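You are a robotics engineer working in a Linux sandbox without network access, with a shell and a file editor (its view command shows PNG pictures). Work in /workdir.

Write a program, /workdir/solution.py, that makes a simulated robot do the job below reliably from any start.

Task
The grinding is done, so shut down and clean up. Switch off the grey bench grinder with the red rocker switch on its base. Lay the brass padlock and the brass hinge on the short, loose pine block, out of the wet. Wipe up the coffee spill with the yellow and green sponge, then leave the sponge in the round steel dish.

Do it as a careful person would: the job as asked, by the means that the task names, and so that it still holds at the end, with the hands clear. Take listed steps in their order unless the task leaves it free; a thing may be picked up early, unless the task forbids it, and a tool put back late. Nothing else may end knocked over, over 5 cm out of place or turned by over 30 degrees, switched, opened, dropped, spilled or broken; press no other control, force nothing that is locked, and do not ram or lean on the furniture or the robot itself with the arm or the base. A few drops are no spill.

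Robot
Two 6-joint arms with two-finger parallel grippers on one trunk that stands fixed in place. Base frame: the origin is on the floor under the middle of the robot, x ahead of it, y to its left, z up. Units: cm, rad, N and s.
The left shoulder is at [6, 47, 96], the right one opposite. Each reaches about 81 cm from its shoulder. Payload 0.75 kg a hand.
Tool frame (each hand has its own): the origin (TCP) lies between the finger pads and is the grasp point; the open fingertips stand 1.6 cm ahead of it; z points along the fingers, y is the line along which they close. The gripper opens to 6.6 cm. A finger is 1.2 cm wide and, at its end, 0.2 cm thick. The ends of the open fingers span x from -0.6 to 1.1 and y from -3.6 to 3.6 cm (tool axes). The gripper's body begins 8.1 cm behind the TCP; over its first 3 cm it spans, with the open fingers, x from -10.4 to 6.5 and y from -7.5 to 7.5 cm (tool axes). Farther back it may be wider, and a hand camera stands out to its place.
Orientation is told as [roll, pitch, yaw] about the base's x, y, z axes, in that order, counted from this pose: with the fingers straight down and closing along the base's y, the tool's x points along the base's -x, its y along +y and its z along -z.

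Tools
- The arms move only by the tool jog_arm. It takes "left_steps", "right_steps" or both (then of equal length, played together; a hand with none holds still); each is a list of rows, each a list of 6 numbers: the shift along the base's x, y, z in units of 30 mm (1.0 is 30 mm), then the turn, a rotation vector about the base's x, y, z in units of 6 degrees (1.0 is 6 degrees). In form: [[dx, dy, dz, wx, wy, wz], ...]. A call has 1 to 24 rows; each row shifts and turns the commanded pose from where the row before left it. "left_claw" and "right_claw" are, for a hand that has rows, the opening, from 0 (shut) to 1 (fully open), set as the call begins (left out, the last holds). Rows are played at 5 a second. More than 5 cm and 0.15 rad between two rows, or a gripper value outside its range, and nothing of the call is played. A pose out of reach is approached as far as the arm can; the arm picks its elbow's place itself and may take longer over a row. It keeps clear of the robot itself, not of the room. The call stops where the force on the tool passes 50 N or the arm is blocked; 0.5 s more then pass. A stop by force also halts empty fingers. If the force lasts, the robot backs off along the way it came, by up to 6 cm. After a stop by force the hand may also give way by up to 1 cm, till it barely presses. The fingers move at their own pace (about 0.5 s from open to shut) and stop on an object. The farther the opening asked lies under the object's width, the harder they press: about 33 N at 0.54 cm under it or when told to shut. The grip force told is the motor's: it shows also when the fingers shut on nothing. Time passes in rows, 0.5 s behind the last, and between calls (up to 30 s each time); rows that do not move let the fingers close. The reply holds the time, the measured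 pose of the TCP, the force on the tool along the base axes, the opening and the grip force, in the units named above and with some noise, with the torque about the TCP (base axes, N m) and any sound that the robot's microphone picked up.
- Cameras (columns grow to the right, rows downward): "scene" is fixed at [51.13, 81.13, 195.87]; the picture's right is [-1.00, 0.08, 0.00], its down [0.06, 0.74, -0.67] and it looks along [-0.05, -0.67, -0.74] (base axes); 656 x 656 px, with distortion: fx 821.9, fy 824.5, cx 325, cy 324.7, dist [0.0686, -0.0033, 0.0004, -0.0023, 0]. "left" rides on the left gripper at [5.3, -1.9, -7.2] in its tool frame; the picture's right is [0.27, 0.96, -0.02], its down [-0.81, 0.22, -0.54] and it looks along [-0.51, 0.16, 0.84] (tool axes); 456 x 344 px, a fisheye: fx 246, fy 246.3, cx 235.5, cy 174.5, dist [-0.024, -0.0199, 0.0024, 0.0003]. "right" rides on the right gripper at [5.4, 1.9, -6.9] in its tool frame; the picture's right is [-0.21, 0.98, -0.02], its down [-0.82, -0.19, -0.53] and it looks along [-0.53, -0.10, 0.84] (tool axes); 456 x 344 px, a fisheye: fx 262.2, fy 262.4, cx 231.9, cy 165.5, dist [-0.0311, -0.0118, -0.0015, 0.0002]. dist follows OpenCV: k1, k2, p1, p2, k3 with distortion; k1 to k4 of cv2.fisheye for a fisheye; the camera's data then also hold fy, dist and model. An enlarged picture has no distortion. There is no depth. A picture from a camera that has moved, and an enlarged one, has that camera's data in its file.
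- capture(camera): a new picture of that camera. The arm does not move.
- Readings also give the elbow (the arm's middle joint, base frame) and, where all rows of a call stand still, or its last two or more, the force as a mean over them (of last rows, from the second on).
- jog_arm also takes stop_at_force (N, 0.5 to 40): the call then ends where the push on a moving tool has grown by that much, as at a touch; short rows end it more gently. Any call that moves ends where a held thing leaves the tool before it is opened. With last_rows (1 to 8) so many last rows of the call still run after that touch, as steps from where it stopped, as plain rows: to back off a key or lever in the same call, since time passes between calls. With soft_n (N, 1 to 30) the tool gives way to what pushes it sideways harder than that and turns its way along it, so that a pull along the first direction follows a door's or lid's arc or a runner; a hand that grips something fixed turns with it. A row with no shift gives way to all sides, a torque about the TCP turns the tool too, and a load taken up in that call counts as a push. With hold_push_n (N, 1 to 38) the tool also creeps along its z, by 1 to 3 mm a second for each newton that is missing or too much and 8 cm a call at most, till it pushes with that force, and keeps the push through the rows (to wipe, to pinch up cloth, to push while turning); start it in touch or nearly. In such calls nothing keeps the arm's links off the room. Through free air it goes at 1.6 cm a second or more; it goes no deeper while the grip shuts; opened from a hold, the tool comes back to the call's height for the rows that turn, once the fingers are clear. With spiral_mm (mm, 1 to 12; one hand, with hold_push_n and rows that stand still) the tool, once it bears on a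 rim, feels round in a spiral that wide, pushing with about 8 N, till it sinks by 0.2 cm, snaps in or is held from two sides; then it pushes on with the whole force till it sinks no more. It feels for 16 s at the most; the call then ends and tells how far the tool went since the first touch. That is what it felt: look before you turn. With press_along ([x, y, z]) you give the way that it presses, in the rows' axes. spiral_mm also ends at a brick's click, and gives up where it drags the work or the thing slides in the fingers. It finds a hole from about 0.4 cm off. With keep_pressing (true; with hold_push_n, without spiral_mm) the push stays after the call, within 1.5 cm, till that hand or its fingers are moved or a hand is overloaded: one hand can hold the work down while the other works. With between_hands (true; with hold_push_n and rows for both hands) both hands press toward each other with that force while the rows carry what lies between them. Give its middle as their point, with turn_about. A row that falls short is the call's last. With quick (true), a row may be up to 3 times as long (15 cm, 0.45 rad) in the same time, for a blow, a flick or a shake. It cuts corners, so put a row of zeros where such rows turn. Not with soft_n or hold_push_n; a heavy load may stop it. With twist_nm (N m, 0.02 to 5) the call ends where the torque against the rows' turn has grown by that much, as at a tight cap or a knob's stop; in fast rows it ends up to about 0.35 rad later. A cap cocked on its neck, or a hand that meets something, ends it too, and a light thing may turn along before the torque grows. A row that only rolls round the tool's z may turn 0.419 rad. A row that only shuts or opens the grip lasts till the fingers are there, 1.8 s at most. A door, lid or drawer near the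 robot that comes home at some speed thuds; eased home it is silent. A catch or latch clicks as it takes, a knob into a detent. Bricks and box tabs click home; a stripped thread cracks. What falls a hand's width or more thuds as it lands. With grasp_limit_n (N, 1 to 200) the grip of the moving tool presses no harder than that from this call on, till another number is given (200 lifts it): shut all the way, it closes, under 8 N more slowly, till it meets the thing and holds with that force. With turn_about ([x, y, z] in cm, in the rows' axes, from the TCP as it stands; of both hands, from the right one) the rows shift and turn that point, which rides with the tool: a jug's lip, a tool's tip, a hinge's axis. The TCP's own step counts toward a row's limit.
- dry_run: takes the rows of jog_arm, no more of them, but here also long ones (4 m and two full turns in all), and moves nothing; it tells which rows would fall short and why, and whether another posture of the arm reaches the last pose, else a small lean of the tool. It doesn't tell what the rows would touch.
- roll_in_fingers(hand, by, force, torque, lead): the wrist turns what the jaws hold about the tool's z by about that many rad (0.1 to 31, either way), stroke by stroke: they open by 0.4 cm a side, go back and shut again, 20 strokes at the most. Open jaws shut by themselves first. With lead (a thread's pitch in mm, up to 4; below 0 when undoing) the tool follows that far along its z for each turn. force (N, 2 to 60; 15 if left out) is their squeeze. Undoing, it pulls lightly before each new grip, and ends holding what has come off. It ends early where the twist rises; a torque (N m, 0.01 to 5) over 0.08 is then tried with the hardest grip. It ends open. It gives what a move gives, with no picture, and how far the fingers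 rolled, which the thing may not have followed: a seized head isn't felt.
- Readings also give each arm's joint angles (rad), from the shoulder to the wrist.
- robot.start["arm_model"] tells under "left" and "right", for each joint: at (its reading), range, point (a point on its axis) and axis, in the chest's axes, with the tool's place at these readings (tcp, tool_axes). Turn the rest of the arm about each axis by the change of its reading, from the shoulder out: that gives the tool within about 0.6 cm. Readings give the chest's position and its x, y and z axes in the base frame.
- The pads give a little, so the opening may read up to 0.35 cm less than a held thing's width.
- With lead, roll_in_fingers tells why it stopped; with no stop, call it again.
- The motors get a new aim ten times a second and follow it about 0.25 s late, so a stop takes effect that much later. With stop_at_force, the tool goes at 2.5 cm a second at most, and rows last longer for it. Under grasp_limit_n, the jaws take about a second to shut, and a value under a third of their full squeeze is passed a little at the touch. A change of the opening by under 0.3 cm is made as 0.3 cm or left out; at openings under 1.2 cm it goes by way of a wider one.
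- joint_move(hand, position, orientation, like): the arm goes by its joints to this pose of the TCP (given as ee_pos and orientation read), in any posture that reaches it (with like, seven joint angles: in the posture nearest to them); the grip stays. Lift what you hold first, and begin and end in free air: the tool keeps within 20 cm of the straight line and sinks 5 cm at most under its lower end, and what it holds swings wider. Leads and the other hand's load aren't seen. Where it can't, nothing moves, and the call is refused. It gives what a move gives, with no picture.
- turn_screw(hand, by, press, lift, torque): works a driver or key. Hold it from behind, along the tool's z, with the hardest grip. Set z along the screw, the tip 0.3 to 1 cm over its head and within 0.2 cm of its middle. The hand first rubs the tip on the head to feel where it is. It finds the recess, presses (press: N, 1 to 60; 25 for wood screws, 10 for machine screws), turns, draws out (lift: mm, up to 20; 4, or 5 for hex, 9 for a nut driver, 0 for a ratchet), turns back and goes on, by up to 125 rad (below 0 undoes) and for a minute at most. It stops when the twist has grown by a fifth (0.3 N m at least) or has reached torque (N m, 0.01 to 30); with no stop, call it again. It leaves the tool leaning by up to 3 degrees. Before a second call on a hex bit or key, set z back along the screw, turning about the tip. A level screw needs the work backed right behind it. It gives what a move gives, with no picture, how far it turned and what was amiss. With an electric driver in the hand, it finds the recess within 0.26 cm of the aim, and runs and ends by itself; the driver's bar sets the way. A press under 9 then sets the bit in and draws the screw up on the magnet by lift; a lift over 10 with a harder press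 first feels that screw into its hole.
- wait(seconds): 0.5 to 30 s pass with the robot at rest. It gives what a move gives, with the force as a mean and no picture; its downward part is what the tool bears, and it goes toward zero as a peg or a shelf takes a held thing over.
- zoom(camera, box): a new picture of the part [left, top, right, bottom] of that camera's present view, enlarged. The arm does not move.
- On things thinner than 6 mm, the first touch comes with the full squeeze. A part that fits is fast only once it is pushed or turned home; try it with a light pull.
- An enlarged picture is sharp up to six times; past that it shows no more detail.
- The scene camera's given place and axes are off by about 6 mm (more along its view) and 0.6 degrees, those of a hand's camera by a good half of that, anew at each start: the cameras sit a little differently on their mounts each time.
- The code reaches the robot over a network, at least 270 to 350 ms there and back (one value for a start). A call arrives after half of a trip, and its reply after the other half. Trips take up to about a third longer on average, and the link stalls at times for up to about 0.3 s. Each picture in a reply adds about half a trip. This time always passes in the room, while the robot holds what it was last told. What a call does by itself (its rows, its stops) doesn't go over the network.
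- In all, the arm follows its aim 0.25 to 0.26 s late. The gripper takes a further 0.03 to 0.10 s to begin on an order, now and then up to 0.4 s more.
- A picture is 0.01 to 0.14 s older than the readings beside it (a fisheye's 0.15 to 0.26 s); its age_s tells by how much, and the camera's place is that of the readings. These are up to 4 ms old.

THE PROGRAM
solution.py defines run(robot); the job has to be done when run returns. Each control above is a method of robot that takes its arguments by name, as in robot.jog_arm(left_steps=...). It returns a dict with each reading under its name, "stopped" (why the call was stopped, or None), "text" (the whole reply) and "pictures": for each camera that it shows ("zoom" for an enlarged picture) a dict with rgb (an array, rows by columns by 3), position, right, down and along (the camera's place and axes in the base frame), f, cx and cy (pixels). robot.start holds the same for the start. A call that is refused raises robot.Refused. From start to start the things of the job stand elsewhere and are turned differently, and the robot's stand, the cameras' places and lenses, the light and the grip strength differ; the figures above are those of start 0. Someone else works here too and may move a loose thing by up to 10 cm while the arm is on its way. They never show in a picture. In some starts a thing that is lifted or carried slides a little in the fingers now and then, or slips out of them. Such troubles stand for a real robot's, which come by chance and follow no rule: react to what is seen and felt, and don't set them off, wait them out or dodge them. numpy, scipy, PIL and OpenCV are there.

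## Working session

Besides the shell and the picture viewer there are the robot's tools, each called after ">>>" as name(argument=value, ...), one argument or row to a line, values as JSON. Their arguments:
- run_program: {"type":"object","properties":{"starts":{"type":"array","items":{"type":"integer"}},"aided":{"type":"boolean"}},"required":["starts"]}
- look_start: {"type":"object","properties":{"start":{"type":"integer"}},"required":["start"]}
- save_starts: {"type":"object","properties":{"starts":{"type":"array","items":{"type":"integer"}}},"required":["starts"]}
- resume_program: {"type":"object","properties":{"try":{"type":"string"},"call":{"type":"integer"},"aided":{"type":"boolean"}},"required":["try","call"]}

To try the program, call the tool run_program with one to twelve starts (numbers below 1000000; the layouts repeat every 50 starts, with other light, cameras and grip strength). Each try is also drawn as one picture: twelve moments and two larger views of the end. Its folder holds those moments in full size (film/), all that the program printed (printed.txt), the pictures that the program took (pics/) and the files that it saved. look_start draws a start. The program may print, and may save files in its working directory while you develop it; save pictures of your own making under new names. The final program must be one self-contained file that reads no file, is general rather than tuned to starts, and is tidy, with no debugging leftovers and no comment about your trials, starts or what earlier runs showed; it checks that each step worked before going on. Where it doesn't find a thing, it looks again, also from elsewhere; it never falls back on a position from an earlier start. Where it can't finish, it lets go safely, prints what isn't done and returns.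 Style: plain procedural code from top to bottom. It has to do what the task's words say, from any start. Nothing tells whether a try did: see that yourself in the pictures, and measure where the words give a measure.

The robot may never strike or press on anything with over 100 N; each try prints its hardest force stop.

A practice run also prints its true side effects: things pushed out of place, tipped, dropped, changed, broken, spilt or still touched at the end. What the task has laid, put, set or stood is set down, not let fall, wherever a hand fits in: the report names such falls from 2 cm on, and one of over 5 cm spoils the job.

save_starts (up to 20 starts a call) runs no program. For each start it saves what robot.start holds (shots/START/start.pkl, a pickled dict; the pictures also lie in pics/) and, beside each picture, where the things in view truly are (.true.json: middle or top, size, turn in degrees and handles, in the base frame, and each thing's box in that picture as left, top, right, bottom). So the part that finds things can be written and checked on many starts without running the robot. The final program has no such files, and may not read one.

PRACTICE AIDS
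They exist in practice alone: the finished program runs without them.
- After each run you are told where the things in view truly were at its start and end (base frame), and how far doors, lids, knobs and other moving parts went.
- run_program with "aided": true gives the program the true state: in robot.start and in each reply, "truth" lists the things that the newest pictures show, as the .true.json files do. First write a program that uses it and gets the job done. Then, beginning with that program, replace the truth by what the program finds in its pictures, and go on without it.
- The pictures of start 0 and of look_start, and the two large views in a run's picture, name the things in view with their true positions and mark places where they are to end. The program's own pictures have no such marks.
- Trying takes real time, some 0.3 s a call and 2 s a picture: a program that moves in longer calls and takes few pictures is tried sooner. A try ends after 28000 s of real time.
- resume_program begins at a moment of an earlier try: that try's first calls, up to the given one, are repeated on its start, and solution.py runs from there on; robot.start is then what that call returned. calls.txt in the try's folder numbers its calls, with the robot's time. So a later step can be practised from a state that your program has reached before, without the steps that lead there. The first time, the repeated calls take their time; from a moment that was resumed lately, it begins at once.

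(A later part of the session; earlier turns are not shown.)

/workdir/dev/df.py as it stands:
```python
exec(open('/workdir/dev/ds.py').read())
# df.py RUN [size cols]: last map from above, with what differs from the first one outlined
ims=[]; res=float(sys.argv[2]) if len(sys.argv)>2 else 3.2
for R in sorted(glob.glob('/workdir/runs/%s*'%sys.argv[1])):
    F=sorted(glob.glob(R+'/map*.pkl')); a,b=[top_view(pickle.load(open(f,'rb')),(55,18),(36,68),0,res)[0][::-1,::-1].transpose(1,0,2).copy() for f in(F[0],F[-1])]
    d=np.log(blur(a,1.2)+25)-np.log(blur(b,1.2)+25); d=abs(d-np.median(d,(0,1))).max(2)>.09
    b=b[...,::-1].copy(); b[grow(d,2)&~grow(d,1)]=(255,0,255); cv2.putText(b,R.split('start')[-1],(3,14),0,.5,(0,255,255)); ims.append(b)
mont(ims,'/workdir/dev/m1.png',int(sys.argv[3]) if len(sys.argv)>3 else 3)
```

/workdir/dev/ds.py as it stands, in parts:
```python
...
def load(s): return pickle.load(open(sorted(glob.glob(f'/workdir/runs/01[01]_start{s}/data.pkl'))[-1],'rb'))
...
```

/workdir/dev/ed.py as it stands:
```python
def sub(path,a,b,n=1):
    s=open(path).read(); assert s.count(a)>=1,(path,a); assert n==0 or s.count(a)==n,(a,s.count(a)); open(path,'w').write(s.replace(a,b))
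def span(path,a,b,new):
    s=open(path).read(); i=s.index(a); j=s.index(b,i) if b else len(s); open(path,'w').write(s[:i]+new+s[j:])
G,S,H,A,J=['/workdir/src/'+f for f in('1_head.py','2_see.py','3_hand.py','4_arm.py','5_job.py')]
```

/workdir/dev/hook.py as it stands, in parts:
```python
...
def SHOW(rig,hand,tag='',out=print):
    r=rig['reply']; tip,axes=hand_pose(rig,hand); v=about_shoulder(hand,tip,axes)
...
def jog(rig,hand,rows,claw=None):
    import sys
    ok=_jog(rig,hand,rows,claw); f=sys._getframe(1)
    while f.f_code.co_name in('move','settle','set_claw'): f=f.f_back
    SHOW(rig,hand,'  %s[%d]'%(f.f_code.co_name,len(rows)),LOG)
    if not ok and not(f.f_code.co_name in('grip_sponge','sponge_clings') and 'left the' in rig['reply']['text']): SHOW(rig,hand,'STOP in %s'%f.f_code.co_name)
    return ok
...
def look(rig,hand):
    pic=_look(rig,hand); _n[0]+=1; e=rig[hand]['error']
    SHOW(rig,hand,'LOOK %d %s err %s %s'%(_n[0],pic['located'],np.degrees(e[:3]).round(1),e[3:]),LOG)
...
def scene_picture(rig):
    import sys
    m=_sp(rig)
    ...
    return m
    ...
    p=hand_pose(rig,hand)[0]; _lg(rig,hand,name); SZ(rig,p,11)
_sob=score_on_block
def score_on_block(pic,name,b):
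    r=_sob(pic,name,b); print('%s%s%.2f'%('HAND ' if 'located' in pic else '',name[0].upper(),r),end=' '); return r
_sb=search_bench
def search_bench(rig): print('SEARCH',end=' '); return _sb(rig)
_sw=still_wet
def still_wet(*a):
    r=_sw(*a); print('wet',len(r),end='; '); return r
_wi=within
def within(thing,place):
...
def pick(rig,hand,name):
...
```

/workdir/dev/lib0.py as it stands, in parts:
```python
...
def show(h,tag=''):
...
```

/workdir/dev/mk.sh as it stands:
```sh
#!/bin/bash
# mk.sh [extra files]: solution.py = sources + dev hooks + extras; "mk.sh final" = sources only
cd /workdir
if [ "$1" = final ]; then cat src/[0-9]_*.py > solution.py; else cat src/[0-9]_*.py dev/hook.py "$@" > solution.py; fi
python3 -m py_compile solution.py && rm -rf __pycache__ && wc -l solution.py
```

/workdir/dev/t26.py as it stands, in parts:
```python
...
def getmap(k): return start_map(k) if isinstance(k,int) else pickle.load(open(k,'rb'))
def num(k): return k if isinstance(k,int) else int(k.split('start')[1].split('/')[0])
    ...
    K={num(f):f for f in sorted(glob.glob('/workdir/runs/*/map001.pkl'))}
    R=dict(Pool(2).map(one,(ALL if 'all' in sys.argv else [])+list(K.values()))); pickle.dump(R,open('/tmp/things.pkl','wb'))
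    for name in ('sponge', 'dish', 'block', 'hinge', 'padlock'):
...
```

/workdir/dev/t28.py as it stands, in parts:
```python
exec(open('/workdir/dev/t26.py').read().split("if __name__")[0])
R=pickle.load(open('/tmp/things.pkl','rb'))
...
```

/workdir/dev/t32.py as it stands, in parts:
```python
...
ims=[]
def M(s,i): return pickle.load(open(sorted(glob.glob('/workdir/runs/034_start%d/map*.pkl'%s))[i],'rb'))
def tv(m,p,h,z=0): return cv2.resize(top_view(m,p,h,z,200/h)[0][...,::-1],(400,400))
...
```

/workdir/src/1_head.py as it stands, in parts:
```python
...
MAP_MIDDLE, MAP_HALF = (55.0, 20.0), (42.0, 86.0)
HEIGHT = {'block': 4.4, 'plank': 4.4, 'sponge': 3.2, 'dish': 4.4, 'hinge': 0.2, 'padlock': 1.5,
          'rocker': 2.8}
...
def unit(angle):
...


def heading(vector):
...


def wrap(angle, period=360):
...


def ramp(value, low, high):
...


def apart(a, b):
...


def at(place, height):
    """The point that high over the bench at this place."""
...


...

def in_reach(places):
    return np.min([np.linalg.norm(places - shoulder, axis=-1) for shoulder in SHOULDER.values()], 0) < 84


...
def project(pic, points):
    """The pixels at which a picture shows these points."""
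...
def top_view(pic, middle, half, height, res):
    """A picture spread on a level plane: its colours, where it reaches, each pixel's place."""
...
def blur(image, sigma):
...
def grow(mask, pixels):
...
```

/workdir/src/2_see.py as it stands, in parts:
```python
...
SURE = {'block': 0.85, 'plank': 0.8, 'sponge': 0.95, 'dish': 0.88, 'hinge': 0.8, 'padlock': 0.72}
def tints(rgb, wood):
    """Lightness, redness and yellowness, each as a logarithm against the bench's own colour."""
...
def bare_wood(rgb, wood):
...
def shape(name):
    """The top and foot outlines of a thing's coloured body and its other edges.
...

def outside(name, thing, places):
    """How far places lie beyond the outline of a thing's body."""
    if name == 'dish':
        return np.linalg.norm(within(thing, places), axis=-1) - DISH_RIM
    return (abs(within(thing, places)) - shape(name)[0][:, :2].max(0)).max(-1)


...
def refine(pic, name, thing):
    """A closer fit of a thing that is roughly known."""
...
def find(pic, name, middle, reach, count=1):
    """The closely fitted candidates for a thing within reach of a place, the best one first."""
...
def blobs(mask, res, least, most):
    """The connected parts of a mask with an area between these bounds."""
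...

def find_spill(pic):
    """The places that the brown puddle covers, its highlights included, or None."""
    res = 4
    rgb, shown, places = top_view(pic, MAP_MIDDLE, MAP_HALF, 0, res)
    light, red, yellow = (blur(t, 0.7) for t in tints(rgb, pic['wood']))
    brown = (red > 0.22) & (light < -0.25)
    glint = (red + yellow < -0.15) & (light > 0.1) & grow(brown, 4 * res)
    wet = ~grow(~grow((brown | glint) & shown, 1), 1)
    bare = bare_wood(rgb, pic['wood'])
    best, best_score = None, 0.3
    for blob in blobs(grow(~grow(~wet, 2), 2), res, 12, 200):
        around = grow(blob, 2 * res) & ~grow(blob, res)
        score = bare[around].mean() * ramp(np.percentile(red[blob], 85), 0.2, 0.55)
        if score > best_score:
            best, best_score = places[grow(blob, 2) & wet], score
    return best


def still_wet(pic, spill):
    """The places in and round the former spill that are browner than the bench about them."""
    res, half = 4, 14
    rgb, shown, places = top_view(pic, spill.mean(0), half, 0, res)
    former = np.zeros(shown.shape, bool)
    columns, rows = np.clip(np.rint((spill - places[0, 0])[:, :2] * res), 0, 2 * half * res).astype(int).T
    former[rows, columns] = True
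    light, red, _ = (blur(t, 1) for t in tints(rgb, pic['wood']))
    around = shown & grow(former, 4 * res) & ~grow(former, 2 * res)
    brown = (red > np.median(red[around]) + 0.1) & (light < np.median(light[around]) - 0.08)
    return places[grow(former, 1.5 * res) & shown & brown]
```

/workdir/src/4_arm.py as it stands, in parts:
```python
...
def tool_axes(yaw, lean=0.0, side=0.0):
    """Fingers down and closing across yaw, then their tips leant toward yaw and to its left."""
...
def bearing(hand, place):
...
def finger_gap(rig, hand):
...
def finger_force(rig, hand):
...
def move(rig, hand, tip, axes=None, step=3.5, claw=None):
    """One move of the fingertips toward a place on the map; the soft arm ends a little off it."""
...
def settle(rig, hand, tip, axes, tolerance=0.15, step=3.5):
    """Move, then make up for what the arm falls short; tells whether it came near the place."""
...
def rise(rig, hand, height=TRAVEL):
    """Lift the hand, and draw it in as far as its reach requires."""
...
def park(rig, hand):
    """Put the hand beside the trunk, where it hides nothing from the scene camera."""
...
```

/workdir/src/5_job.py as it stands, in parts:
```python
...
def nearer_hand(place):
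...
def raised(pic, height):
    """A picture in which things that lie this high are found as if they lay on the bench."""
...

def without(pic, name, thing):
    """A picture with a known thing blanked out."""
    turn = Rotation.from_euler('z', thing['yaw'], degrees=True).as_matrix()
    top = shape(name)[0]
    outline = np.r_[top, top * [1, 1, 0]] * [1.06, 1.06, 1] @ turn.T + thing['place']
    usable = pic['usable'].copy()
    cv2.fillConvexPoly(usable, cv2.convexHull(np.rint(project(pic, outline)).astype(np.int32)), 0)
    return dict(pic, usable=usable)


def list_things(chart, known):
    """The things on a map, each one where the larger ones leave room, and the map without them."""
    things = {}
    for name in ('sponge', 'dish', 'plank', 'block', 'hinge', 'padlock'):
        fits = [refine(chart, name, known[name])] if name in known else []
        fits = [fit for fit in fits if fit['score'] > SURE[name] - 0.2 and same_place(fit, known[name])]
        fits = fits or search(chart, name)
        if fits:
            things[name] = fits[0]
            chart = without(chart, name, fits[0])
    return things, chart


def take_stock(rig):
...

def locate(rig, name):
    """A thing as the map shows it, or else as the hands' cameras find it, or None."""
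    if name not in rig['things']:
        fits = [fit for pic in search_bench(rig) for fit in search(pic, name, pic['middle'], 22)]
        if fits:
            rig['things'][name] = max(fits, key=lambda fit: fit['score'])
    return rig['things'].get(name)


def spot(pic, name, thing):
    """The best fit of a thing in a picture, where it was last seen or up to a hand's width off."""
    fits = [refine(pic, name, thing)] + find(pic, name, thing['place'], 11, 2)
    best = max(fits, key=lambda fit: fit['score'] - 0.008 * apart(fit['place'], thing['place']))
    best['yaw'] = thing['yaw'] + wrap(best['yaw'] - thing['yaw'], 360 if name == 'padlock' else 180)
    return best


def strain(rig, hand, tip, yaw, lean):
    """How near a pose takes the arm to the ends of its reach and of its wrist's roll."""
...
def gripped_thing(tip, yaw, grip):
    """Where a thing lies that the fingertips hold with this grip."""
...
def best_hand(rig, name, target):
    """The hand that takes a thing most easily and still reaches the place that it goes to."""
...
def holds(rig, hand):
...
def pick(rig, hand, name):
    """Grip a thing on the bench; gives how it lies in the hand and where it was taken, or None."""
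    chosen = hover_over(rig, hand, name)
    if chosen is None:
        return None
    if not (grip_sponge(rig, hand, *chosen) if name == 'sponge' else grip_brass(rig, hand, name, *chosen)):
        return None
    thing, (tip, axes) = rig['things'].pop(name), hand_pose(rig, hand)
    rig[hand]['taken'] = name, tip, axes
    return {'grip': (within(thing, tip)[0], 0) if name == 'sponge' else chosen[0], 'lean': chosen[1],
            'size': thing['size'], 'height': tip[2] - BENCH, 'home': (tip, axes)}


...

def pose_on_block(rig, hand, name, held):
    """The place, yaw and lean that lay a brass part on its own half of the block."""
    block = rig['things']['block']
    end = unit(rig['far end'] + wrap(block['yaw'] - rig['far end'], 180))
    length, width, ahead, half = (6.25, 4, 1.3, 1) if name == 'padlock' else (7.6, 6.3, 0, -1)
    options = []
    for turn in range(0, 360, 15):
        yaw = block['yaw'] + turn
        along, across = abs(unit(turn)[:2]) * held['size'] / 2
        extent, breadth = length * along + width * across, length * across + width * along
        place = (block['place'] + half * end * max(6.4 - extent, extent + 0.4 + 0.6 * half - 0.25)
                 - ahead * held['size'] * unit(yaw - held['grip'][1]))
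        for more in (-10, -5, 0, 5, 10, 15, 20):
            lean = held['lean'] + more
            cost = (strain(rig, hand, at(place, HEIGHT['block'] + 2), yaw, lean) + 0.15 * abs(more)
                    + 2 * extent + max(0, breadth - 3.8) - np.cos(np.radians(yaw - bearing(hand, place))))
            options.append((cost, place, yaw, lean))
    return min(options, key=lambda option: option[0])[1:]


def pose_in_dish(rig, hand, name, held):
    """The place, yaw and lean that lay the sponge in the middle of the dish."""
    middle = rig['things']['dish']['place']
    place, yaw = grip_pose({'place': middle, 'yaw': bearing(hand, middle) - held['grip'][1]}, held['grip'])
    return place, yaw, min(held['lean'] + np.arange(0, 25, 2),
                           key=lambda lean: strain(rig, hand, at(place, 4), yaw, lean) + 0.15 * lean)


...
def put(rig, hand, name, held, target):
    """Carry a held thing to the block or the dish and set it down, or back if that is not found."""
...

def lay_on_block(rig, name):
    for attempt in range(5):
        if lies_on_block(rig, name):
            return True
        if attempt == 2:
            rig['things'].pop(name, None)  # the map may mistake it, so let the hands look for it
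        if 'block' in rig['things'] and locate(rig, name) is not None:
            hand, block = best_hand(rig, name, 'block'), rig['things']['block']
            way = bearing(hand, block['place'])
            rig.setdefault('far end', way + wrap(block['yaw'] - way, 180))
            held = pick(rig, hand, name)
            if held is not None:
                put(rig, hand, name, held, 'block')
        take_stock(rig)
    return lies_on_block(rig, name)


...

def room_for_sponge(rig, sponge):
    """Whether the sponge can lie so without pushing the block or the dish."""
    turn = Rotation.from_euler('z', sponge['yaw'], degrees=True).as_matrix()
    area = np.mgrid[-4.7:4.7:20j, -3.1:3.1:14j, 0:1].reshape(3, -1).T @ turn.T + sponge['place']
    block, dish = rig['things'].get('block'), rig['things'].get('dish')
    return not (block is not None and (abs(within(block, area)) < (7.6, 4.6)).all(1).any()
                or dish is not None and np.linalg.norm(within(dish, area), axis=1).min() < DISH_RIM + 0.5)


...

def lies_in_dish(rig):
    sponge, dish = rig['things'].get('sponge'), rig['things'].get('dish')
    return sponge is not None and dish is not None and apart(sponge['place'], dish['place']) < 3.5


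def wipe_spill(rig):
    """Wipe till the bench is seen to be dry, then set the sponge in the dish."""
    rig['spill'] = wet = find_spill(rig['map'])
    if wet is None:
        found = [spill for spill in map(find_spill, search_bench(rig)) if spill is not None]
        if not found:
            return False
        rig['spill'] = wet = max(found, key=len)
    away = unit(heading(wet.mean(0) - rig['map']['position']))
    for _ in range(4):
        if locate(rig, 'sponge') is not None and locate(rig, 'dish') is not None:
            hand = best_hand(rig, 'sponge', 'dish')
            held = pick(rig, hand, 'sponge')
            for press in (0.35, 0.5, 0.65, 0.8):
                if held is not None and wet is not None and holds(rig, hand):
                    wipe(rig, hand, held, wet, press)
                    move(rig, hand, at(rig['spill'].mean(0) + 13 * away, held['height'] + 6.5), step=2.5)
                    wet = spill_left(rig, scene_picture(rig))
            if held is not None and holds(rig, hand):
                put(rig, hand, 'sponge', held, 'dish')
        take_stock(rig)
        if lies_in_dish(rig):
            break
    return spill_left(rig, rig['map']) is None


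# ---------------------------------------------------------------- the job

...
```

View /workdir/dev/m1.png

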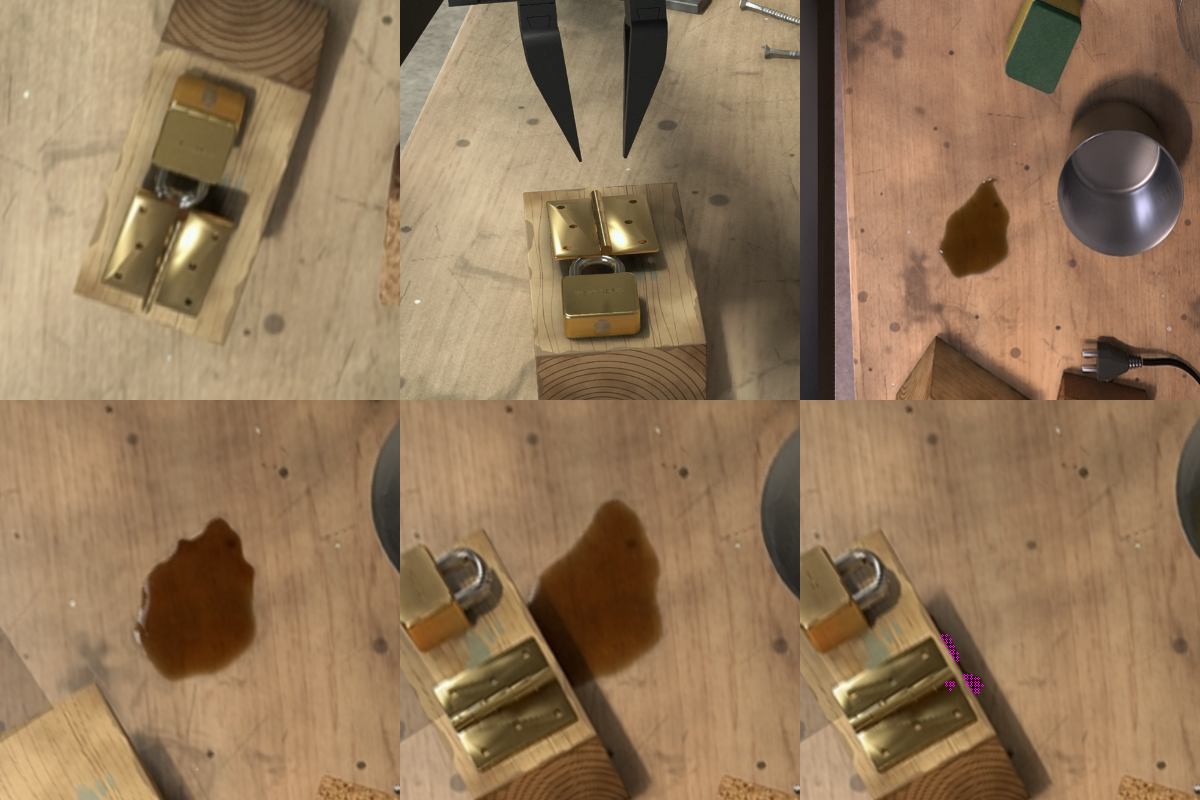

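```bash
cd /workdir && python3 - <<'E'
exec(open('dev/ed.py').read())
span(S,'def find_spill',None,'''def find_spill(pic, middle=MAP_MIDDLE, half=MAP_HALF):
    """The places that the brown puddle covers, its highlights included, or None."""
    res = 4
    rgb, shown, places = top_view(pic, middle, half, 0, res)
    light, red, yellow = (blur(t, 0.7) for t in tints(rgb, pic['wood']))
    brownness = red + 0.4 * yellow
    brown = (brownness > 0.3) & (red > 0.1) & (light < -0.25)
    glint = (red + yellow < -0.15) & (light > 0.1) & grow(brown, 4 * res)
    wet = ~grow(~grow((brown | glint) & shown & in_reach(places), 1), 1)
    bare = bare_wood(rgb, pic['wood'])
    best, best_score = None, 0.3
    for blob in blobs(grow(~grow(~wet, 2), 2), res, 12, 200):
        around = grow(blob, 2 * res) & ~grow(blob, res)
        score = np.where(shown, bare, 0.7)[around].mean() * ramp(np.percentile(brownness[blob], 85), 0.2, 0.7)
        if score > best_score:
            best, best_score = places[grow(blob, 2) & wet], score
    return best


def still_wet(pic, spill):
    """The places in and round the former spill that are browner than the bench about them."""
    res, half = 4, 14
    rgb, shown, places = top_view(pic, spill.mean(0), half, 0, res)
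    former = np.zeros(shown.shape, bool)
    columns, rows = np.clip(np.rint((spill - places[0, 0])[:, :2] * res), 0, 2 * half * res).astype(int).T
    former[rows, columns] = True
    light, red, yellow = (blur(t, 1) for t in tints(rgb, pic['wood']))
    around = shown & grow(former, 4 * res) & ~grow(former, 2 * res)
    light, red, yellow = (t - np.median(t[around]) for t in (light, red, yellow))
    brown = (red + 0.4 * yellow > 0.14) & (red > 0.05) & (light < -0.08)
    return places[grow(former, 1.5 * res) & shown & brown]


''')
E
cat > dev/t33.py <<'E'
exec(open('/workdir/dev/t26.py').read().split("def one")[0])
src=open('/workdir/src/2_see.py').read(); src=src[src.index('def find_spill'):src.index('def still_wet')]
exec(src.replace('        if score > best_score:','        C.append((score,places[blob].mean(0),blob.sum()))\n        if score > best_score:'))
R=pickle.load(open('/tmp/things.pkl','rb')); O={}
for k,o in R.items():
    m=getmap(k); C=[]
    for n in('block','dish','sponge','hinge','padlock'): m=without(m,n,o[n][0])
    find_spill(m); C.sort(key=lambda c:-c[0]); O[k]=C+[(0,np.zeros(3),0)]*2
print('low',[(num(k),round(float(c[0][0]),2)) for k,c in sorted(O.items(),key=lambda x:x[1][0][0])[:10]])
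print('second',[(num(k),round(float(c[1][0]),2),round(float(c[0][0]),2),c[1][1][:2].round().tolist()) for k,c in sorted(O.items(),key=lambda x:-x[1][1][0])[:6]])
for s in range(40):
    a,b=O[s][0],O[s+50][0]
    if apart(a[1],b[1])>4 or abs(a[2]-b[2])>.25*max(a[2],b[2]): print(s,a[1][:2],a[2],b[1][:2],b[2])
for D in sorted(glob.glob('/workdir/runs/03*')):
    F=sorted(glob.glob(D+'/map*.pkl')); C=[]
    if F:
        sp=find_spill(getmap(F[0])); print(D.split('/')[-1][4:],len(sp),[len(still_wet(getmap(f),sp)) for f in (F[0],F[-3],F[-1])],end='; ')
E
python3 dev/t33.py
```

```text
low [(64, 0.0), (60, 0.38), (75, 0.51), (32, 0.61), (24, 0.71), (78, 0.73), (0, 0.75), (50, 0.76), (70, 0.77), (88, 0.77)]
second [(55, 0.28, 1.0, [61.0, 12.0]), (69, 0.24, 1.0, [59.0, 13.0]), (10, 0.23, 1.0, [56.0, 10.0]), (14, 0.23, 0.98, [57.0, 3.0]), (52, 0.23, 0.96, [57.0, 9.0]), (4, 0.22, 0.92, [66.0, 5.0])]
5 [ 42.37 -14.9 ] 879 [ 46.03 -12.99] 928
10 [ 43.32 -11.74] 1006 [ 45.26 -16.48] 226
14 [ 41.48 -14.14] 890 [0. 0.] 0
15 [ 41.77 -12.82] 1009 [43.89 -8.83] 992
start0 993 [1080, 0, 0]; start19 870 [966, 0, 0]; start25 980 [1073, 1074, 1075]; start26 953 [1048, 1050, 0]; start39 992 [1092, 0, 0]; start4 991 [1102, 1100, 1100]; start1 941 [1052, 0, 0]; start2 1002 [1112, 0, 0]; start25 980 [1073, 0, 0]; start30 1093 [1221, 0, 0]; start35 943 [1044, 1043, 1044]; start4 991 [1102, 8, 9]; start15 1033 [1127, 54, 49]; start21 1003 [1109, 0, 0]; start28 990 [1112, 0, 0]; start35 943 [1044, 0, 0]; start68 1058 [1192, 1, 3]; start83 985 [1102, 1102, 1105]; 
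```

```bash
cd /workdir && python3 - <<'E'
exec(open('dev/ed.py').read())
span(J,'def without(','def list_things','''def without(pic, name, thing):
    """A picture with a known thing blanked out."""
    top = shape(name)[0] * [1.06, 1.06, 1]
    pixels = project(pic, placed(thing, np.r_[top, top * [1, 1, 0]]))
    usable = pic['usable'].copy()
    cv2.fillConvexPoly(usable, cv2.convexHull(np.rint(pixels).astype(np.int32)), 0)
    return dict(pic, usable=usable)


''')
sub(G,'def in_reach','''def placed(thing, points):
    """Where points that are given about a thing lie on the map."""
    return Rotation.from_euler('z', thing['yaw'], degrees=True).apply(points) + thing['place']


def in_reach''')
sub(J,'def locate(','''def look_over(rig, place):
    """A picture of a place from the nearer hand, which goes away again."""
    hand = nearer_hand(place)
    way = bearing(hand, place)
    rise(rig, hand)
    move(rig, hand, at(place - 6 * unit(way), 13), tool_axes(way, 15), claw=1)
    pic = look(rig, hand)
    park(rig, hand)
    return pic


def locate(''')
span(J,'def pose_on_block','def pose_in_dish','''def pose_on_block(rig, hand, name, held):
    """The place, yaw and lean that lay a brass part on the block's free half, or its far one."""
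    block = rig['things']['block']
    way, taken = rig.get('free end', (bearing(hand, block['place']), 0))
    block = facing(block, way)
    options = []
    for yaw in block['yaw'] + np.arange(0, 360, 15):
        edges = within(block, outline(name, gripped_thing(block['place'], yaw, held['grip'])))
        (back, right), (front, left) = edges.min(0), edges.max(0)
        along = max(6.2 - front, taken + 1 - back)
        place = placed(block, [min(along, 5.3), -(left + right) / 4, 0])
        bulk = front - back + 3 * max(0, along - 5.3) + max(0, (left - right) / 2 - 3.8)
        for more in (-10, -5, 0, 5, 10, 15, 20):
            lean = held['lean'] + more
            cost = (strain(rig, hand, at(place, HEIGHT['block'] + 2), yaw, lean) + 0.15 * abs(more)
                    + bulk - np.cos(np.radians(yaw - bearing(hand, place))))
            options.append((cost, place, yaw, lean))
    return min(options, key=lambda option: option[0])[1:]


''')
sub(G,'def in_reach','''def facing(thing, way):
    """A thing that is alike at both ends, its yaw counted toward the end that points this way."""
    return dict(thing, yaw=way + wrap(thing['yaw'] - way, 180))


def in_reach''')
sub(S,'def outside(','''def outline(name, thing):
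    top, _, others = shape(name)
    return placed(thing, np.concatenate([top] + others))


def outside(''')
sub(J,"""    best['yaw'] = thing['yaw'] + wrap(best['yaw'] - thing['yaw'], 360 if name == 'padlock' else 180)""","""    best['yaw'] = thing['yaw'] + wrap(best['yaw'] - thing['yaw'], 360 if name == 'padlock' else 180)""")
sub(J,"""            'size': thing['size'], 'height'""","""            'height'""")
span(J,'def score_on_block','def lay_on_block','''def fit_on_block(pic, name, block):
    """The best fit of a brass part on the block; it scores nothing unless well within the edges."""
    fit = find(raised(pic, HEIGHT['block']), name, block['place'], 7, 3)[0]
    return fit if outside('block', block, fit['place']) < -1 else dict(fit, score=0)


def lies_on_block(rig, name):
    """Whether a part lies on the block; a hand takes a closer look where the map leaves a doubt."""
    block, elsewhere = locate(rig, 'block'), rig['things'].get(name)
    if block is None:
        return False
    fit, needed = fit_on_block(rig['map'], name, block), 0.8
    if (fit['score'] > needed) != (elsewhere is None):
        fit = fit_on_block(look_over(rig, block['place']), name, block)
        needed = 0.7 if elsewhere is None else max(0.7, elsewhere['score'] - 0.15)
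    if fit['score'] > needed:
        block = facing(block, heading(block['place'] - fit['place']))
        rig['free end'] = block['yaw'], within(block, outline(name, fit))[:, 0].max()
    return fit['score'] > needed


''')
span(J,'def room_for_sponge','def lies_in_dish','''def room_for_sponge(rig, sponge, margins):
    """Whether the sponge, lying so, keeps these distances from the things named."""
    area = placed(sponge, np.mgrid[-4.7:4.7:20j, -3.1:3.1:14j, 0:1].reshape(3, -1).T)
    return all(outside(name, rig['things'][name], area).min() > margins[name] for name in margins)


def strokes(rig, wet, yaw, margins):
    """The sponge's way in sideways strokes over the wet places, and how well it covers them."""
    frame = {'place': wet.mean(0), 'yaw': yaw}
    cells = within(frame, wet)
    low, high = cells.min(0), cells.max(0)
    spread = max(2.5, (high[0] - low[0]) / 2 - 2)
    ends, depth = [], np.zeros(len(wet))
    for lane in (low[0] + high[0]) / 2 + spread * np.array([1, 0, -1]):
        free = [s for s in np.arange(min(low[1] - 1.5, -6), max(high[1] + 1.5, 6), 0.25)
                if room_for_sponge(rig, dict(frame, place=placed(frame, [lane, s, 0])), margins)]
        if free:
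            free = max(np.split(free, np.flatnonzero(np.diff(free) > 0.3) + 1), key=len)
            ends += [placed(frame, [lane, s, 0]) for s in (free.mean(), free[0], free[-1], free.mean())]
            across = 3.1 + np.minimum(cells[:, 1] - free[0], free[-1] - cells[:, 1])
            depth = np.maximum(depth, np.minimum(4.7 - abs(cells[:, 0] - lane), across))
    return ends[1:], ramp(depth, 0, 1.2).mean()


def wipe(rig, hand, held, wet, press):
    """Press the held sponge on the bench and rub it over the wet places, right up to what adjoins."""
    margins = {name: np.clip(outside(name, thing, wet).min() - 1.5, -0.7, 0.4)
               for name, thing in rig['things'].items() if name in ('block', 'dish')}
    way, height = bearing(hand, wet.mean(0)), max(0.8, held['height'] - press)
    plans = []
    for yaw in way + np.arange(-90, 91, 10):
        ends, cover = strokes(rig, wet, yaw, margins)
        if ends:
            plans.append((cover - abs(yaw - way) / 5000, yaw, ends))
    if not plans:
        return
    _, yaw, ends = max(plans, key=lambda plan: plan[0])
    landings = [ends[0] + step * unit(angle) for step in range(8) for angle in range(0, 360, 30)]
    landing = next((place for place in landings if room_for_sponge(
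        rig, {'place': place, 'yaw': yaw}, dict.fromkeys(margins, 1.5))), ends[0])
    tips = [end + held['grip'][0] * unit(yaw) for end in [landing] + ends + [np.mean(ends, 0)]]
    axes = tool_axes(yaw, held['lean'])
    rise(rig, hand, held['height'] + 7.5)
    if holds(rig, hand):
        settle(rig, hand, at(tips[0], held['height'] + 6.5), axes, 0.5, step=2.5)
        look(rig, hand)
    path = [at(tips[0], height + lift) for lift in (3, 1.5, 0.6, 0)]
    for first, last in zip(tips, tips[1:]):
        path += [at(tip, height) for tip in np.linspace(first, last, int(apart(first, last) / 5 + 1.9))[1:]]
    for tip in path:
        if holds(rig, hand):
            move(rig, hand, tip, axes, step=1.3)
    rise(rig, hand, held['height'] + 7.5)


def bench_only(rig, pic):
    """A picture with the block and the dish blanked out, each where a nudge may have left it."""
    blanked = pic
    for name in ('block', 'dish'):
        if name in rig['things']:
            seen = refine(pic, name, rig['things'][name])
            if seen['score'] > SURE[name] - 0.2:
                rig['things'][name] = seen
            blanked = without(blanked, name, rig['things'][name])
    return blanked


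def spill_left(rig, pic, unseen=False):
    """What a picture shows to be left of the spill, on request with the part that it does not show."""
    pic = bench_only(rig, pic)
    wet = still_wet(pic, rig['spill'])
    if unseen:
        pixels = project(pic, rig['spill'][None]).astype(np.float32)
        wet = np.r_[wet, rig['spill'][cv2.remap(pic['usable'], pixels, None, cv2.INTER_NEAREST)[0] == 0]]
    return wet


def map_spill(rig):
    """The places that the spill covers, as seen from afar and from close by, or None."""
    spill = find_spill(rig['bare map'])
    if spill is None:
        found = [find_spill(bench_only(rig, pic), pic['middle'], 22) for pic in search_bench(rig)]
        spill = max((wet for wet in found if wet is not None), key=len, default=None)
    if spill is None:
        return None
    closer = find_spill(bench_only(rig, look_over(rig, spill.mean(0))), spill.mean(0), 12)
    return spill if closer is None else np.unique(np.rint(np.r_[spill, closer] * 4) / 4, axis=0)


''')
span(J,'def wipe_spill','# ---------------------------------------------------------------- the job','''def wipe_spill(rig):
    """Wipe till the bench is seen to be dry, then set the sponge in the dish."""
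    rig['spill'] = wet = map_spill(rig)
    if wet is None:
        return False
    middle = wet.mean(0)
    aside = middle + 13 * unit(heading(middle - rig['map']['position']))
    for _ in range(5):
        if locate(rig, 'sponge') is not None and locate(rig, 'dish') is not None:
            hand = best_hand(rig, 'sponge', 'dish')
            held = pick(rig, hand, 'sponge')
            for turn in range(4):
                if held is not None and len(wet) > 12 and holds(rig, hand):
                    wipe(rig, hand, held, wet, 0.35 + 0.15 * turn)
                    move(rig, hand, at(aside, held['height'] + 6.5), step=2.5)
                    wet = spill_left(rig, scene_picture(rig), unseen=turn == 0)
            if held is not None and holds(rig, hand):
                put(rig, hand, 'sponge', held, 'dish')
        take_stock(rig)
        if lies_in_dish(rig):
            break
    left = max(len(spill_left(rig, pic)) for pic in (rig['map'], look_over(rig, middle)))
    return left < 0.03 * len(rig['spill'])


''')
span('dev/hook.py','_sob=score_on_block','_sb=search_bench','''_sob=fit_on_block
def fit_on_block(pic,name,b):
    r=_sob(pic,name,b); print('%s%s%.2f'%('HAND ' if 'located' in pic else '',name[0].upper(),r['score']),end=' '); return r
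''')
span('dev/hook.py','_sw=still_wet','_wi=within','''_sw=spill_left
def spill_left(*a,**k):
    r=_sw(*a,**k); print('wet%d'%len(r),end=' '); return r
''')
sub('dev/hook.py',"""    if not ok and not(f.f_code.co_name in('grip_sponge','sponge_clings') and 'left the' in rig['reply']['text']): SHOW""","""    if not ok and 'left the' in rig['reply']['text']: print('LEFT(%s %.1f %.0fN)'%(f.f_code.co_name,finger_gap(rig,hand),finger_force(rig,hand)),end=' ')
    elif not ok: SHOW""")
E
dev/mk.sh
```

```text
1501 solution.py
```

>>> run_program(
  starts=[15,83,85,54,18,6],
)

```text
start 15: the program ran to its end; ended at 405 s after 236 calls; force stops 0; side effects: none; picture: runs/035_start15/film.png
truly, at the start (base frame, cm): bench grinder switch middle [80.2, -28.1, 89.7], turned to 7.0 degrees (shut -7.0, open 7.0); padlock middle [49.8, 25.1, 87.7], turned -32.0 degrees; pine block middle [39.0, 9.1, 89.1], turned 61.0 degrees; hinge middle [41.4, 39.8, 87.3], turned 64.0 degrees; sponge middle [57.1, -28.7, 88.6]; steel parts dish middle [64.4, -11.8, 89.2], turned -10.0 degrees; sanding block middle [57.6, 9.0, 88.4], turned 16.0 degrees; bench charger plug middle [60.9, 4.0, 87.6], turned -97.0 degrees; thick screw middle [59.1, 29.5, 87.2], turned -5.0 degrees; thick screw middle [56.8, 34.5, 87.2], turned 11.0 degrees
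truly, at the end (base frame, cm): bench grinder switch middle [80.2, -28.1, 89.7], turned to -7.0 degrees (shut -7.0, open 7.0); padlock middle [38.0, 5.0, 92.1], turned -119.0 degrees; pine block middle [39.0, 9.1, 89.1], turned 61.0 degrees; hinge middle [41.2, 12.6, 91.7], turned 61.0 degrees; sponge middle [64.8, -11.1, 89.0]; steel parts dish middle [64.6, -11.1, 89.2], turned -7.0 degrees
truly, parts that move: bench grinder switch turns from -7 (shut) to 7 (open) degrees: 7 at the start, -7 to 7 on the way, -7 at the end; bench grinder wheels turns from 0 (shut) to 180 (open) degrees: 565681 at the start, 565681 to 1.41381e+06 on the way, 1.41381e+06 at the end; driver chuck turns from 0 (shut) to 360 (open) degrees: 0 at the start, 0 to 0 on the way, 0 at the end; driver trigger slides from 0 (shut) to 7 (open) mm: -0 at the start, -0 to -0 on the way, -0 at the end; right started screw slides from 0 (shut) to 22 (open) mm: 0 at the start, 0 to 0 on the way, 0 at the end; left started screw slides from 0 (shut) to 22 (open) mm: 0 at the start, 0 to 0 on the way, 0 at the end
dish1 P0.00 l:pad T1 P0.89 H0.00 l:hin T1 H1.13 |1.5/0 3.5/3 3.9/3 LEFT(grip_sponge 3.5 9N) r:spo wet0 T1 g0.00 wet0 wet0 P0.89 H1.13 All done.

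start 83: the program ran to its end; ended at 403 s after 229 calls; force stops 0; side effects: none; picture: runs/035_start83/film.png
truly, at the start (base frame, cm): bench grinder switch middle [76.7, -23.4, 89.4], turned to 7.0 degrees (shut -7.0, open 7.0); padlock middle [45.7, 26.3, 87.3], turned 109.0 degrees; pine block middle [37.5, 13.1, 88.8], turned 34.0 degrees; hinge middle [36.3, 29.2, 86.9], turned -140.0 degrees; sponge middle [47.3, -34.5, 88.2]; steel parts dish middle [56.5, -18.8, 88.8], turned -130.0 degrees; sanding block middle [54.5, 13.8, 88.1], turned 12.0 degrees; bench charger plug middle [55.9, 7.3, 87.3], turned -89.0 degrees; measuring jug middle [65.4, -56.6, 97.8], turned -87.0 degrees; bench battery charger middle [60.5, 25.4, 89.1], turned -84.0 degrees; thick screw middle [49.7, 40.2, 86.9], turned -46.0 degrees; steel plate middle [33.1, 49.5, 87.0], turned -98.0 degrees
truly, at the end (base frame, cm): bench grinder switch middle [76.7, -23.4, 89.4], turned to -7.0 degrees (shut -7.0, open 7.0); padlock middle [41.4, 15.9, 91.7], turned 34.0 degrees; pine block middle [37.5, 13.2, 88.8], turned 34.0 degrees; hinge middle [33.4, 9.8, 91.3], turned -144.0 degrees; sponge middle [56.9, -18.9, 88.6]; steel parts dish middle [56.7, -18.6, 88.8], turned -130.0 degrees; steel plate middle [33.1, 49.5, 87.0], turned -98.0 degrees
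truly, parts that move: bench grinder switch turns from -7 (shut) to 7 (open) degrees: 7 at the start, -7 to 7 on the way, -7 at the end; bench grinder wheels turns from 0 (shut) to 180 (open) degrees: 681456 at the start, 681456 to 1.16844e+06 on the way, 1.16844e+06 at the end; driver trigger slides from 0 (shut) to 7 (open) mm: -0 at the start, -0 to -0 on the way, -0 at the end; driver chuck turns from 0 (shut) to 360 (open) degrees: 0 at the start, 0 to 0 on the way, 0 at the end; driver pack gauge button slides from 0 (shut) to 2 (open) mm: -0 at the start, -0 to -0 on the way, -0 at the end; right started screw slides from 0 (shut) to 22 (open) mm: 0 at the start, 0 to 0 on the way, 0 at the end; middle started screw slides from 0 (shut) to 22 (open) mm: 0 at the start, 0 to 0 on the way, 0 at the end; left started screw slides from 0 (shut) to 22 (open) mm: 0 at the start, 0 to 0 on the way, 0 at the end
P0.00 l:pad T1 P0.91 H0.00 HAND H0.36 SEARCH l:hin T1 H0.99 |2.6/2 4.2/-1 LEFT(grip_sponge 3.8 7N) r:spo wet0 T1 g0.02 wet0 wet0 P0.92 H0.99 All done.

start 85: the program ran to its end; ended at 433 s after 244 calls; force stops 0; side effects: none; picture: runs/035_start85/film.png
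truly, at the start (base frame, cm): bench grinder switch middle [85.1, -35.5, 88.6], turned to 7.0 degrees (shut -7.0, open 7.0); padlock middle [39.1, 6.5, 86.5], turned -29.0 degrees; pine block middle [44.5, -6.3, 88.0], turned 109.0 degrees; hinge middle [38.3, 17.3, 86.1], turned -149.0 degrees; sponge middle [46.7, -41.0, 87.4]; steel parts dish middle [71.1, -32.7, 88.0], turned -16.0 degrees; sanding block middle [60.3, -0.8, 87.3], turned 4.0 degrees; bench charger plug middle [60.8, -6.5, 86.5], turned -87.0 degrees; thick screw middle [50.1, 24.8, 86.1], turned 6.0 degrees; bench battery charger middle [63.2, 11.0, 88.3], turned -78.0 degrees; thick screw middle [47.2, 29.9, 86.1], turned -19.0 degrees; thick screw middle [60.5, 20.8, 86.1], turned 9.0 degrees; steel plate middle [37.3, 36.8, 86.2], turned -98.0 degrees; driver chuck middle [57.1, 32.2, 104.8], turned to 0.0 degrees (shut 0.0, open 360.0)
truly, at the end (base frame, cm): bench grinder switch middle [85.1, -35.5, 88.6], turned to -7.0 degrees (shut -7.0, open 7.0); padlock middle [45.3, -10.4, 90.9], turned 49.0 degrees; pine block middle [44.5, -6.3, 88.0], turned 109.0 degrees; hinge middle [41.4, -3.7, 90.5], turned -160.0 degrees; sponge middle [71.1, -32.3, 87.8]; steel parts dish middle [71.0, -32.2, 88.0], turned -12.0 degrees; steel plate middle [37.3, 36.8, 86.2], turned -98.0 degrees
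truly, parts that move: bench grinder switch turns from -7 (shut) to 7 (open) degrees: 7 at the start, -7 to 7 on the way, -7 at the end; driver chuck turns from 0 (shut) to 360 (open) degrees: 0 at the start, 0 to 0 on the way, 0 at the end; bench grinder wheels turns from 0 (shut) to 180 (open) degrees: 574600 at the start, 574600 to 1.29319e+06 on the way, 1.29319e+06 at the end; right started screw slides from 0 (shut) to 22 (open) mm: 0 at the start, 0 to 0 on the way, 0 at the end; middle started screw slides from 0 (shut) to 22 (open) mm: 0 at the start, 0 to 0 on the way, 0 at the end; driver trigger slides from 0 (shut) to 7 (open) mm: -0 at the start, -0 to -0 on the way, -0 at the end; left started screw slides from 0 (shut) to 22 (open) mm: 0 at the start, 0 to 0 on the way, 0 at the end; kitchen scale tare button slides from 0 (shut) to 2 (open) mm: -0 at the start, -0 to -0 on the way, -0 at the end
dish1 P0.00 HAND P0.00 SEARCH l:pad T1 P0.92 H0.54 l:hin T1 H1.22 |2.2/-0 4.3/-1 r:spo wet0 T1 g0.00 wet0 wet0 P0.92 H1.21 All done.

start 54: the program ran to its end; ended at 430 s after 256 calls; force stops 0; side effects: none; picture: runs/035_start54/film.png
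truly, at the start (base frame, cm): bench grinder switch middle [84.5, -35.6, 88.8], turned to 7.0 degrees (shut -7.0, open 7.0); padlock middle [41.8, 12.1, 86.8], turned 87.0 degrees; pine block middle [49.3, -0.7, 88.2], turned -95.0 degrees; hinge middle [47.1, 27.8, 86.4], turned -164.0 degrees; sponge middle [49.5, -35.8, 87.7]; steel parts dish middle [70.7, -27.2, 88.3], turned -152.0 degrees; thick screw middle [58.2, 24.9, 86.4], turned 47.0 degrees; sanding block middle [65.5, 2.8, 87.5], turned -3.0 degrees; bench charger plug middle [68.4, -7.6, 86.7], turned -93.0 degrees
truly, at the end (base frame, cm): bench grinder switch middle [84.5, -35.6, 88.9], turned to -7.0 degrees (shut -7.0, open 7.0); padlock middle [48.8, -3.7, 91.2], turned 53.0 degrees; pine block middle [49.5, -0.5, 88.2], turned -95.0 degrees; hinge middle [49.5, 1.3, 90.8], turned -94.0 degrees; sponge middle [70.2, -26.5, 88.1]; steel parts dish middle [69.9, -26.5, 88.3], turned -144.0 degrees
truly, parts that move: bench grinder switch turns from -7 (shut) to 7 (open) degrees: 7 at the start, -7 to 7 on the way, -7 at the end; bench grinder wheels turns from 0 (shut) to 180 (open) degrees: 545954 at the start, 545954 to 1.3093e+06 on the way, 1.3093e+06 at the end; driver chuck turns from 0 (shut) to 360 (open) degrees: 0 at the start, 0 to 0 on the way, 0 at the end; driver pack gauge button slides from 0 (shut) to 2 (open) mm: -0 at the start, -0 to -0 on the way, -0 at the end; right started screw slides from 0 (shut) to 22 (open) mm: 0 at the start, 0 to 0 on the way, 0 at the end; driver trigger slides from 0 (shut) to 7 (open) mm: -0 at the start, -0 to -0 on the way, -0 at the end; middle started screw slides from 0 (shut) to 22 (open) mm: 0 at the start, 0 to 0 on the way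, 0 at the end
dish1 P0.00 l:pad LEFT(rise 0.0 26N) P0.00 l:pad T1 P0.95 H0.49 l:hin T1 H0.87 |2.3/1 3.5/-1 4.5/-1 r:spo wet0 T1 g0.01 wet0 wet0 P0.93 H0.87 All done.

start 18: the program ran to its end; ended at 462 s after 267 calls; force stops 0; side effects: none; picture: runs/035_start18/film.png
truly, at the start (base frame, cm): bench grinder switch middle [80.9, -20.3, 89.5], turned to 7.0 degrees (shut -7.0, open 7.0); padlock middle [35.7, 23.9, 87.5], turned -32.0 degrees; pine block middle [38.5, 9.0, 88.9], turned 155.0 degrees; hinge middle [31.2, 41.5, 87.0], turned 12.0 degrees; sponge middle [35.4, -18.4, 88.3]; steel parts dish middle [63.8, -15.4, 88.9], turned 179.0 degrees; sanding block middle [59.0, 16.2, 88.2], turned 0.0 degrees; bench charger plug middle [61.9, 6.6, 87.4], turned -87.0 degrees; thick screw middle [49.3, 38.0, 87.0], turned -21.0 degrees; bench battery charger middle [62.7, 27.8, 89.2], turned -82.0 degrees
truly, at the end (base frame, cm): bench grinder switch middle [80.9, -20.3, 89.5], turned to -7.0 degrees (shut -7.0, open 7.0); padlock middle [42.2, 6.3, 91.9], turned 155.0 degrees; pine block middle [38.8, 8.8, 88.9], turned 155.0 degrees; hinge middle [34.2, 10.7, 91.4], turned 154.0 degrees; sponge middle [63.7, -14.7, 88.7]; steel parts dish middle [63.7, -14.8, 88.9], turned -180.0 degrees
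truly, parts that move: bench grinder switch turns from -7 (shut) to 7 (open) degrees: 7 at the start, -7 to 7 on the way, -7 at the end; bench grinder wheels turns from 0 (shut) to 180 (open) degrees: 550928 at the start, 550928 to 1.31444e+06 on the way, 1.31444e+06 at the end; driver chuck turns from 0 (shut) to 360 (open) degrees: 0 at the start, 0 to 0 on the way, 0 at the end; driver trigger slides from 0 (shut) to 7 (open) mm: -0 at the start, -0 to -0 on the way, -0 at the end; right started screw slides from 0 (shut) to 22 (open) mm: 0 at the start, 0 to 0 on the way, 0 at the end; middle started screw slides from 0 (shut) to 22 (open) mm: 0 at the start, 0 to 0 on the way, 0 at the end; left started screw slides from 0 (shut) to 22 (open) mm: 0 at the start, 0 to 0 on the way, 0 at the end
dish1 P0.00 l:pad T1 P0.96 H0.00 l:hin T1 H1.09 |2.1/1 3.9/-1 r:spo wet82 wet0 T1 g0.38 g0.19 g0.00 wet0 wet0 P0.95 H1.10 All done.

start 6: the program ran to its end; ended at 524 s after 302 calls; force stops 0; side effects: none; picture: runs/035_start6/film.png
truly, at the start (base frame, cm): bench grinder switch middle [84.5, -34.8, 89.1], turned to 7.0 degrees (shut -7.0, open 7.0); padlock middle [46.7, 9.6, 87.1], turned -61.0 degrees; pine block middle [34.1, -6.8, 88.5], turned 105.0 degrees; hinge middle [34.4, 14.1, 86.7], turned -63.0 degrees; sponge middle [45.3, -51.5, 88.0]; steel parts dish middle [70.8, -33.7, 88.6], turned 117.0 degrees; sanding block middle [53.4, -2.3, 87.8], turned 52.0 degrees; thick screw middle [51.1, 19.5, 86.7], turned 69.0 degrees; bench charger plug middle [57.5, -9.0, 87.0], turned -89.0 degrees; steel plate middle [36.6, 30.7, 86.7], turned -45.0 degrees; driver chuck middle [57.0, 25.9, 105.3], turned to 0.0 degrees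 (shut 0.0, open 360.0); thick screw middle [52.7, 24.6, 86.7], turned -22.0 degrees; bench battery charger middle [61.6, 11.2, 88.8], turned -76.0 degrees; thick screw middle [52.7, 30.6, 86.7], turned -91.0 degrees; driver trigger middle [63.8, 26.4, 100.9], slid to -0.0 (shut 0.0, open 0.7)
truly, at the end (base frame, cm): bench grinder switch middle [84.5, -34.8, 89.1], turned to -7.0 degrees (shut -7.0, open 7.0); padlock middle [35.5, -11.1, 91.5], turned -165.0 degrees; pine block middle [34.6, -6.7, 88.5], turned 106.0 degrees; hinge middle [34.0, -5.2, 91.1], turned -74.0 degrees; sponge middle [70.9, -32.9, 88.4]; steel parts dish middle [70.7, -33.0, 88.6], turned 121.0 degrees; steel plate middle [36.6, 30.7, 86.7], turned -45.0 degrees
truly, parts that move: bench grinder switch turns from -7 (shut) to 7 (open) degrees: 7 at the start, -7 to 7 on the way, -7 at the end; driver chuck turns from 0 (shut) to 360 (open) degrees: 0 at the start, 0 to 0 on the way, 0 at the end; driver trigger slides from 0 (shut) to 7 (open) mm: -0 at the start, -0 to -0 on the way, -0 at the end; bench grinder wheels turns from 0 (shut) to 180 (open) degrees: 555903 at the start, 555903 to 1.28702e+06 on the way, 1.28702e+06 at the end; right started screw slides from 0 (shut) to 22 (open) mm: 0 at the start, 0 to 0 on the way, 0 at the end; middle started screw slides from 0 (shut) to 22 (open) mm: 0 at the start, 0 to 0 on the way, 0 at the end; left started screw slides from 0 (shut) to 22 (open) mm: 0 at the start, 0 to 0 on the way, 0 at the end; kitchen scale tare button slides from 0 (shut) to 2 (open) mm: -0 at the start, -0 to -0 on the way, -0 at the end
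dish1 P0.00 l:pad LEFT(rise 0.0 22N) P0.37 l:pad LEFT(rise 0.0 20N) P0.36 SEARCH l:pad T1 P0.94 H0.00 l:hin T1 H0.88 |2.5/-3 4.0/3 r:spo wet0 T1 g0.00 wet0 wet0 P0.95 H0.88 All done.
```

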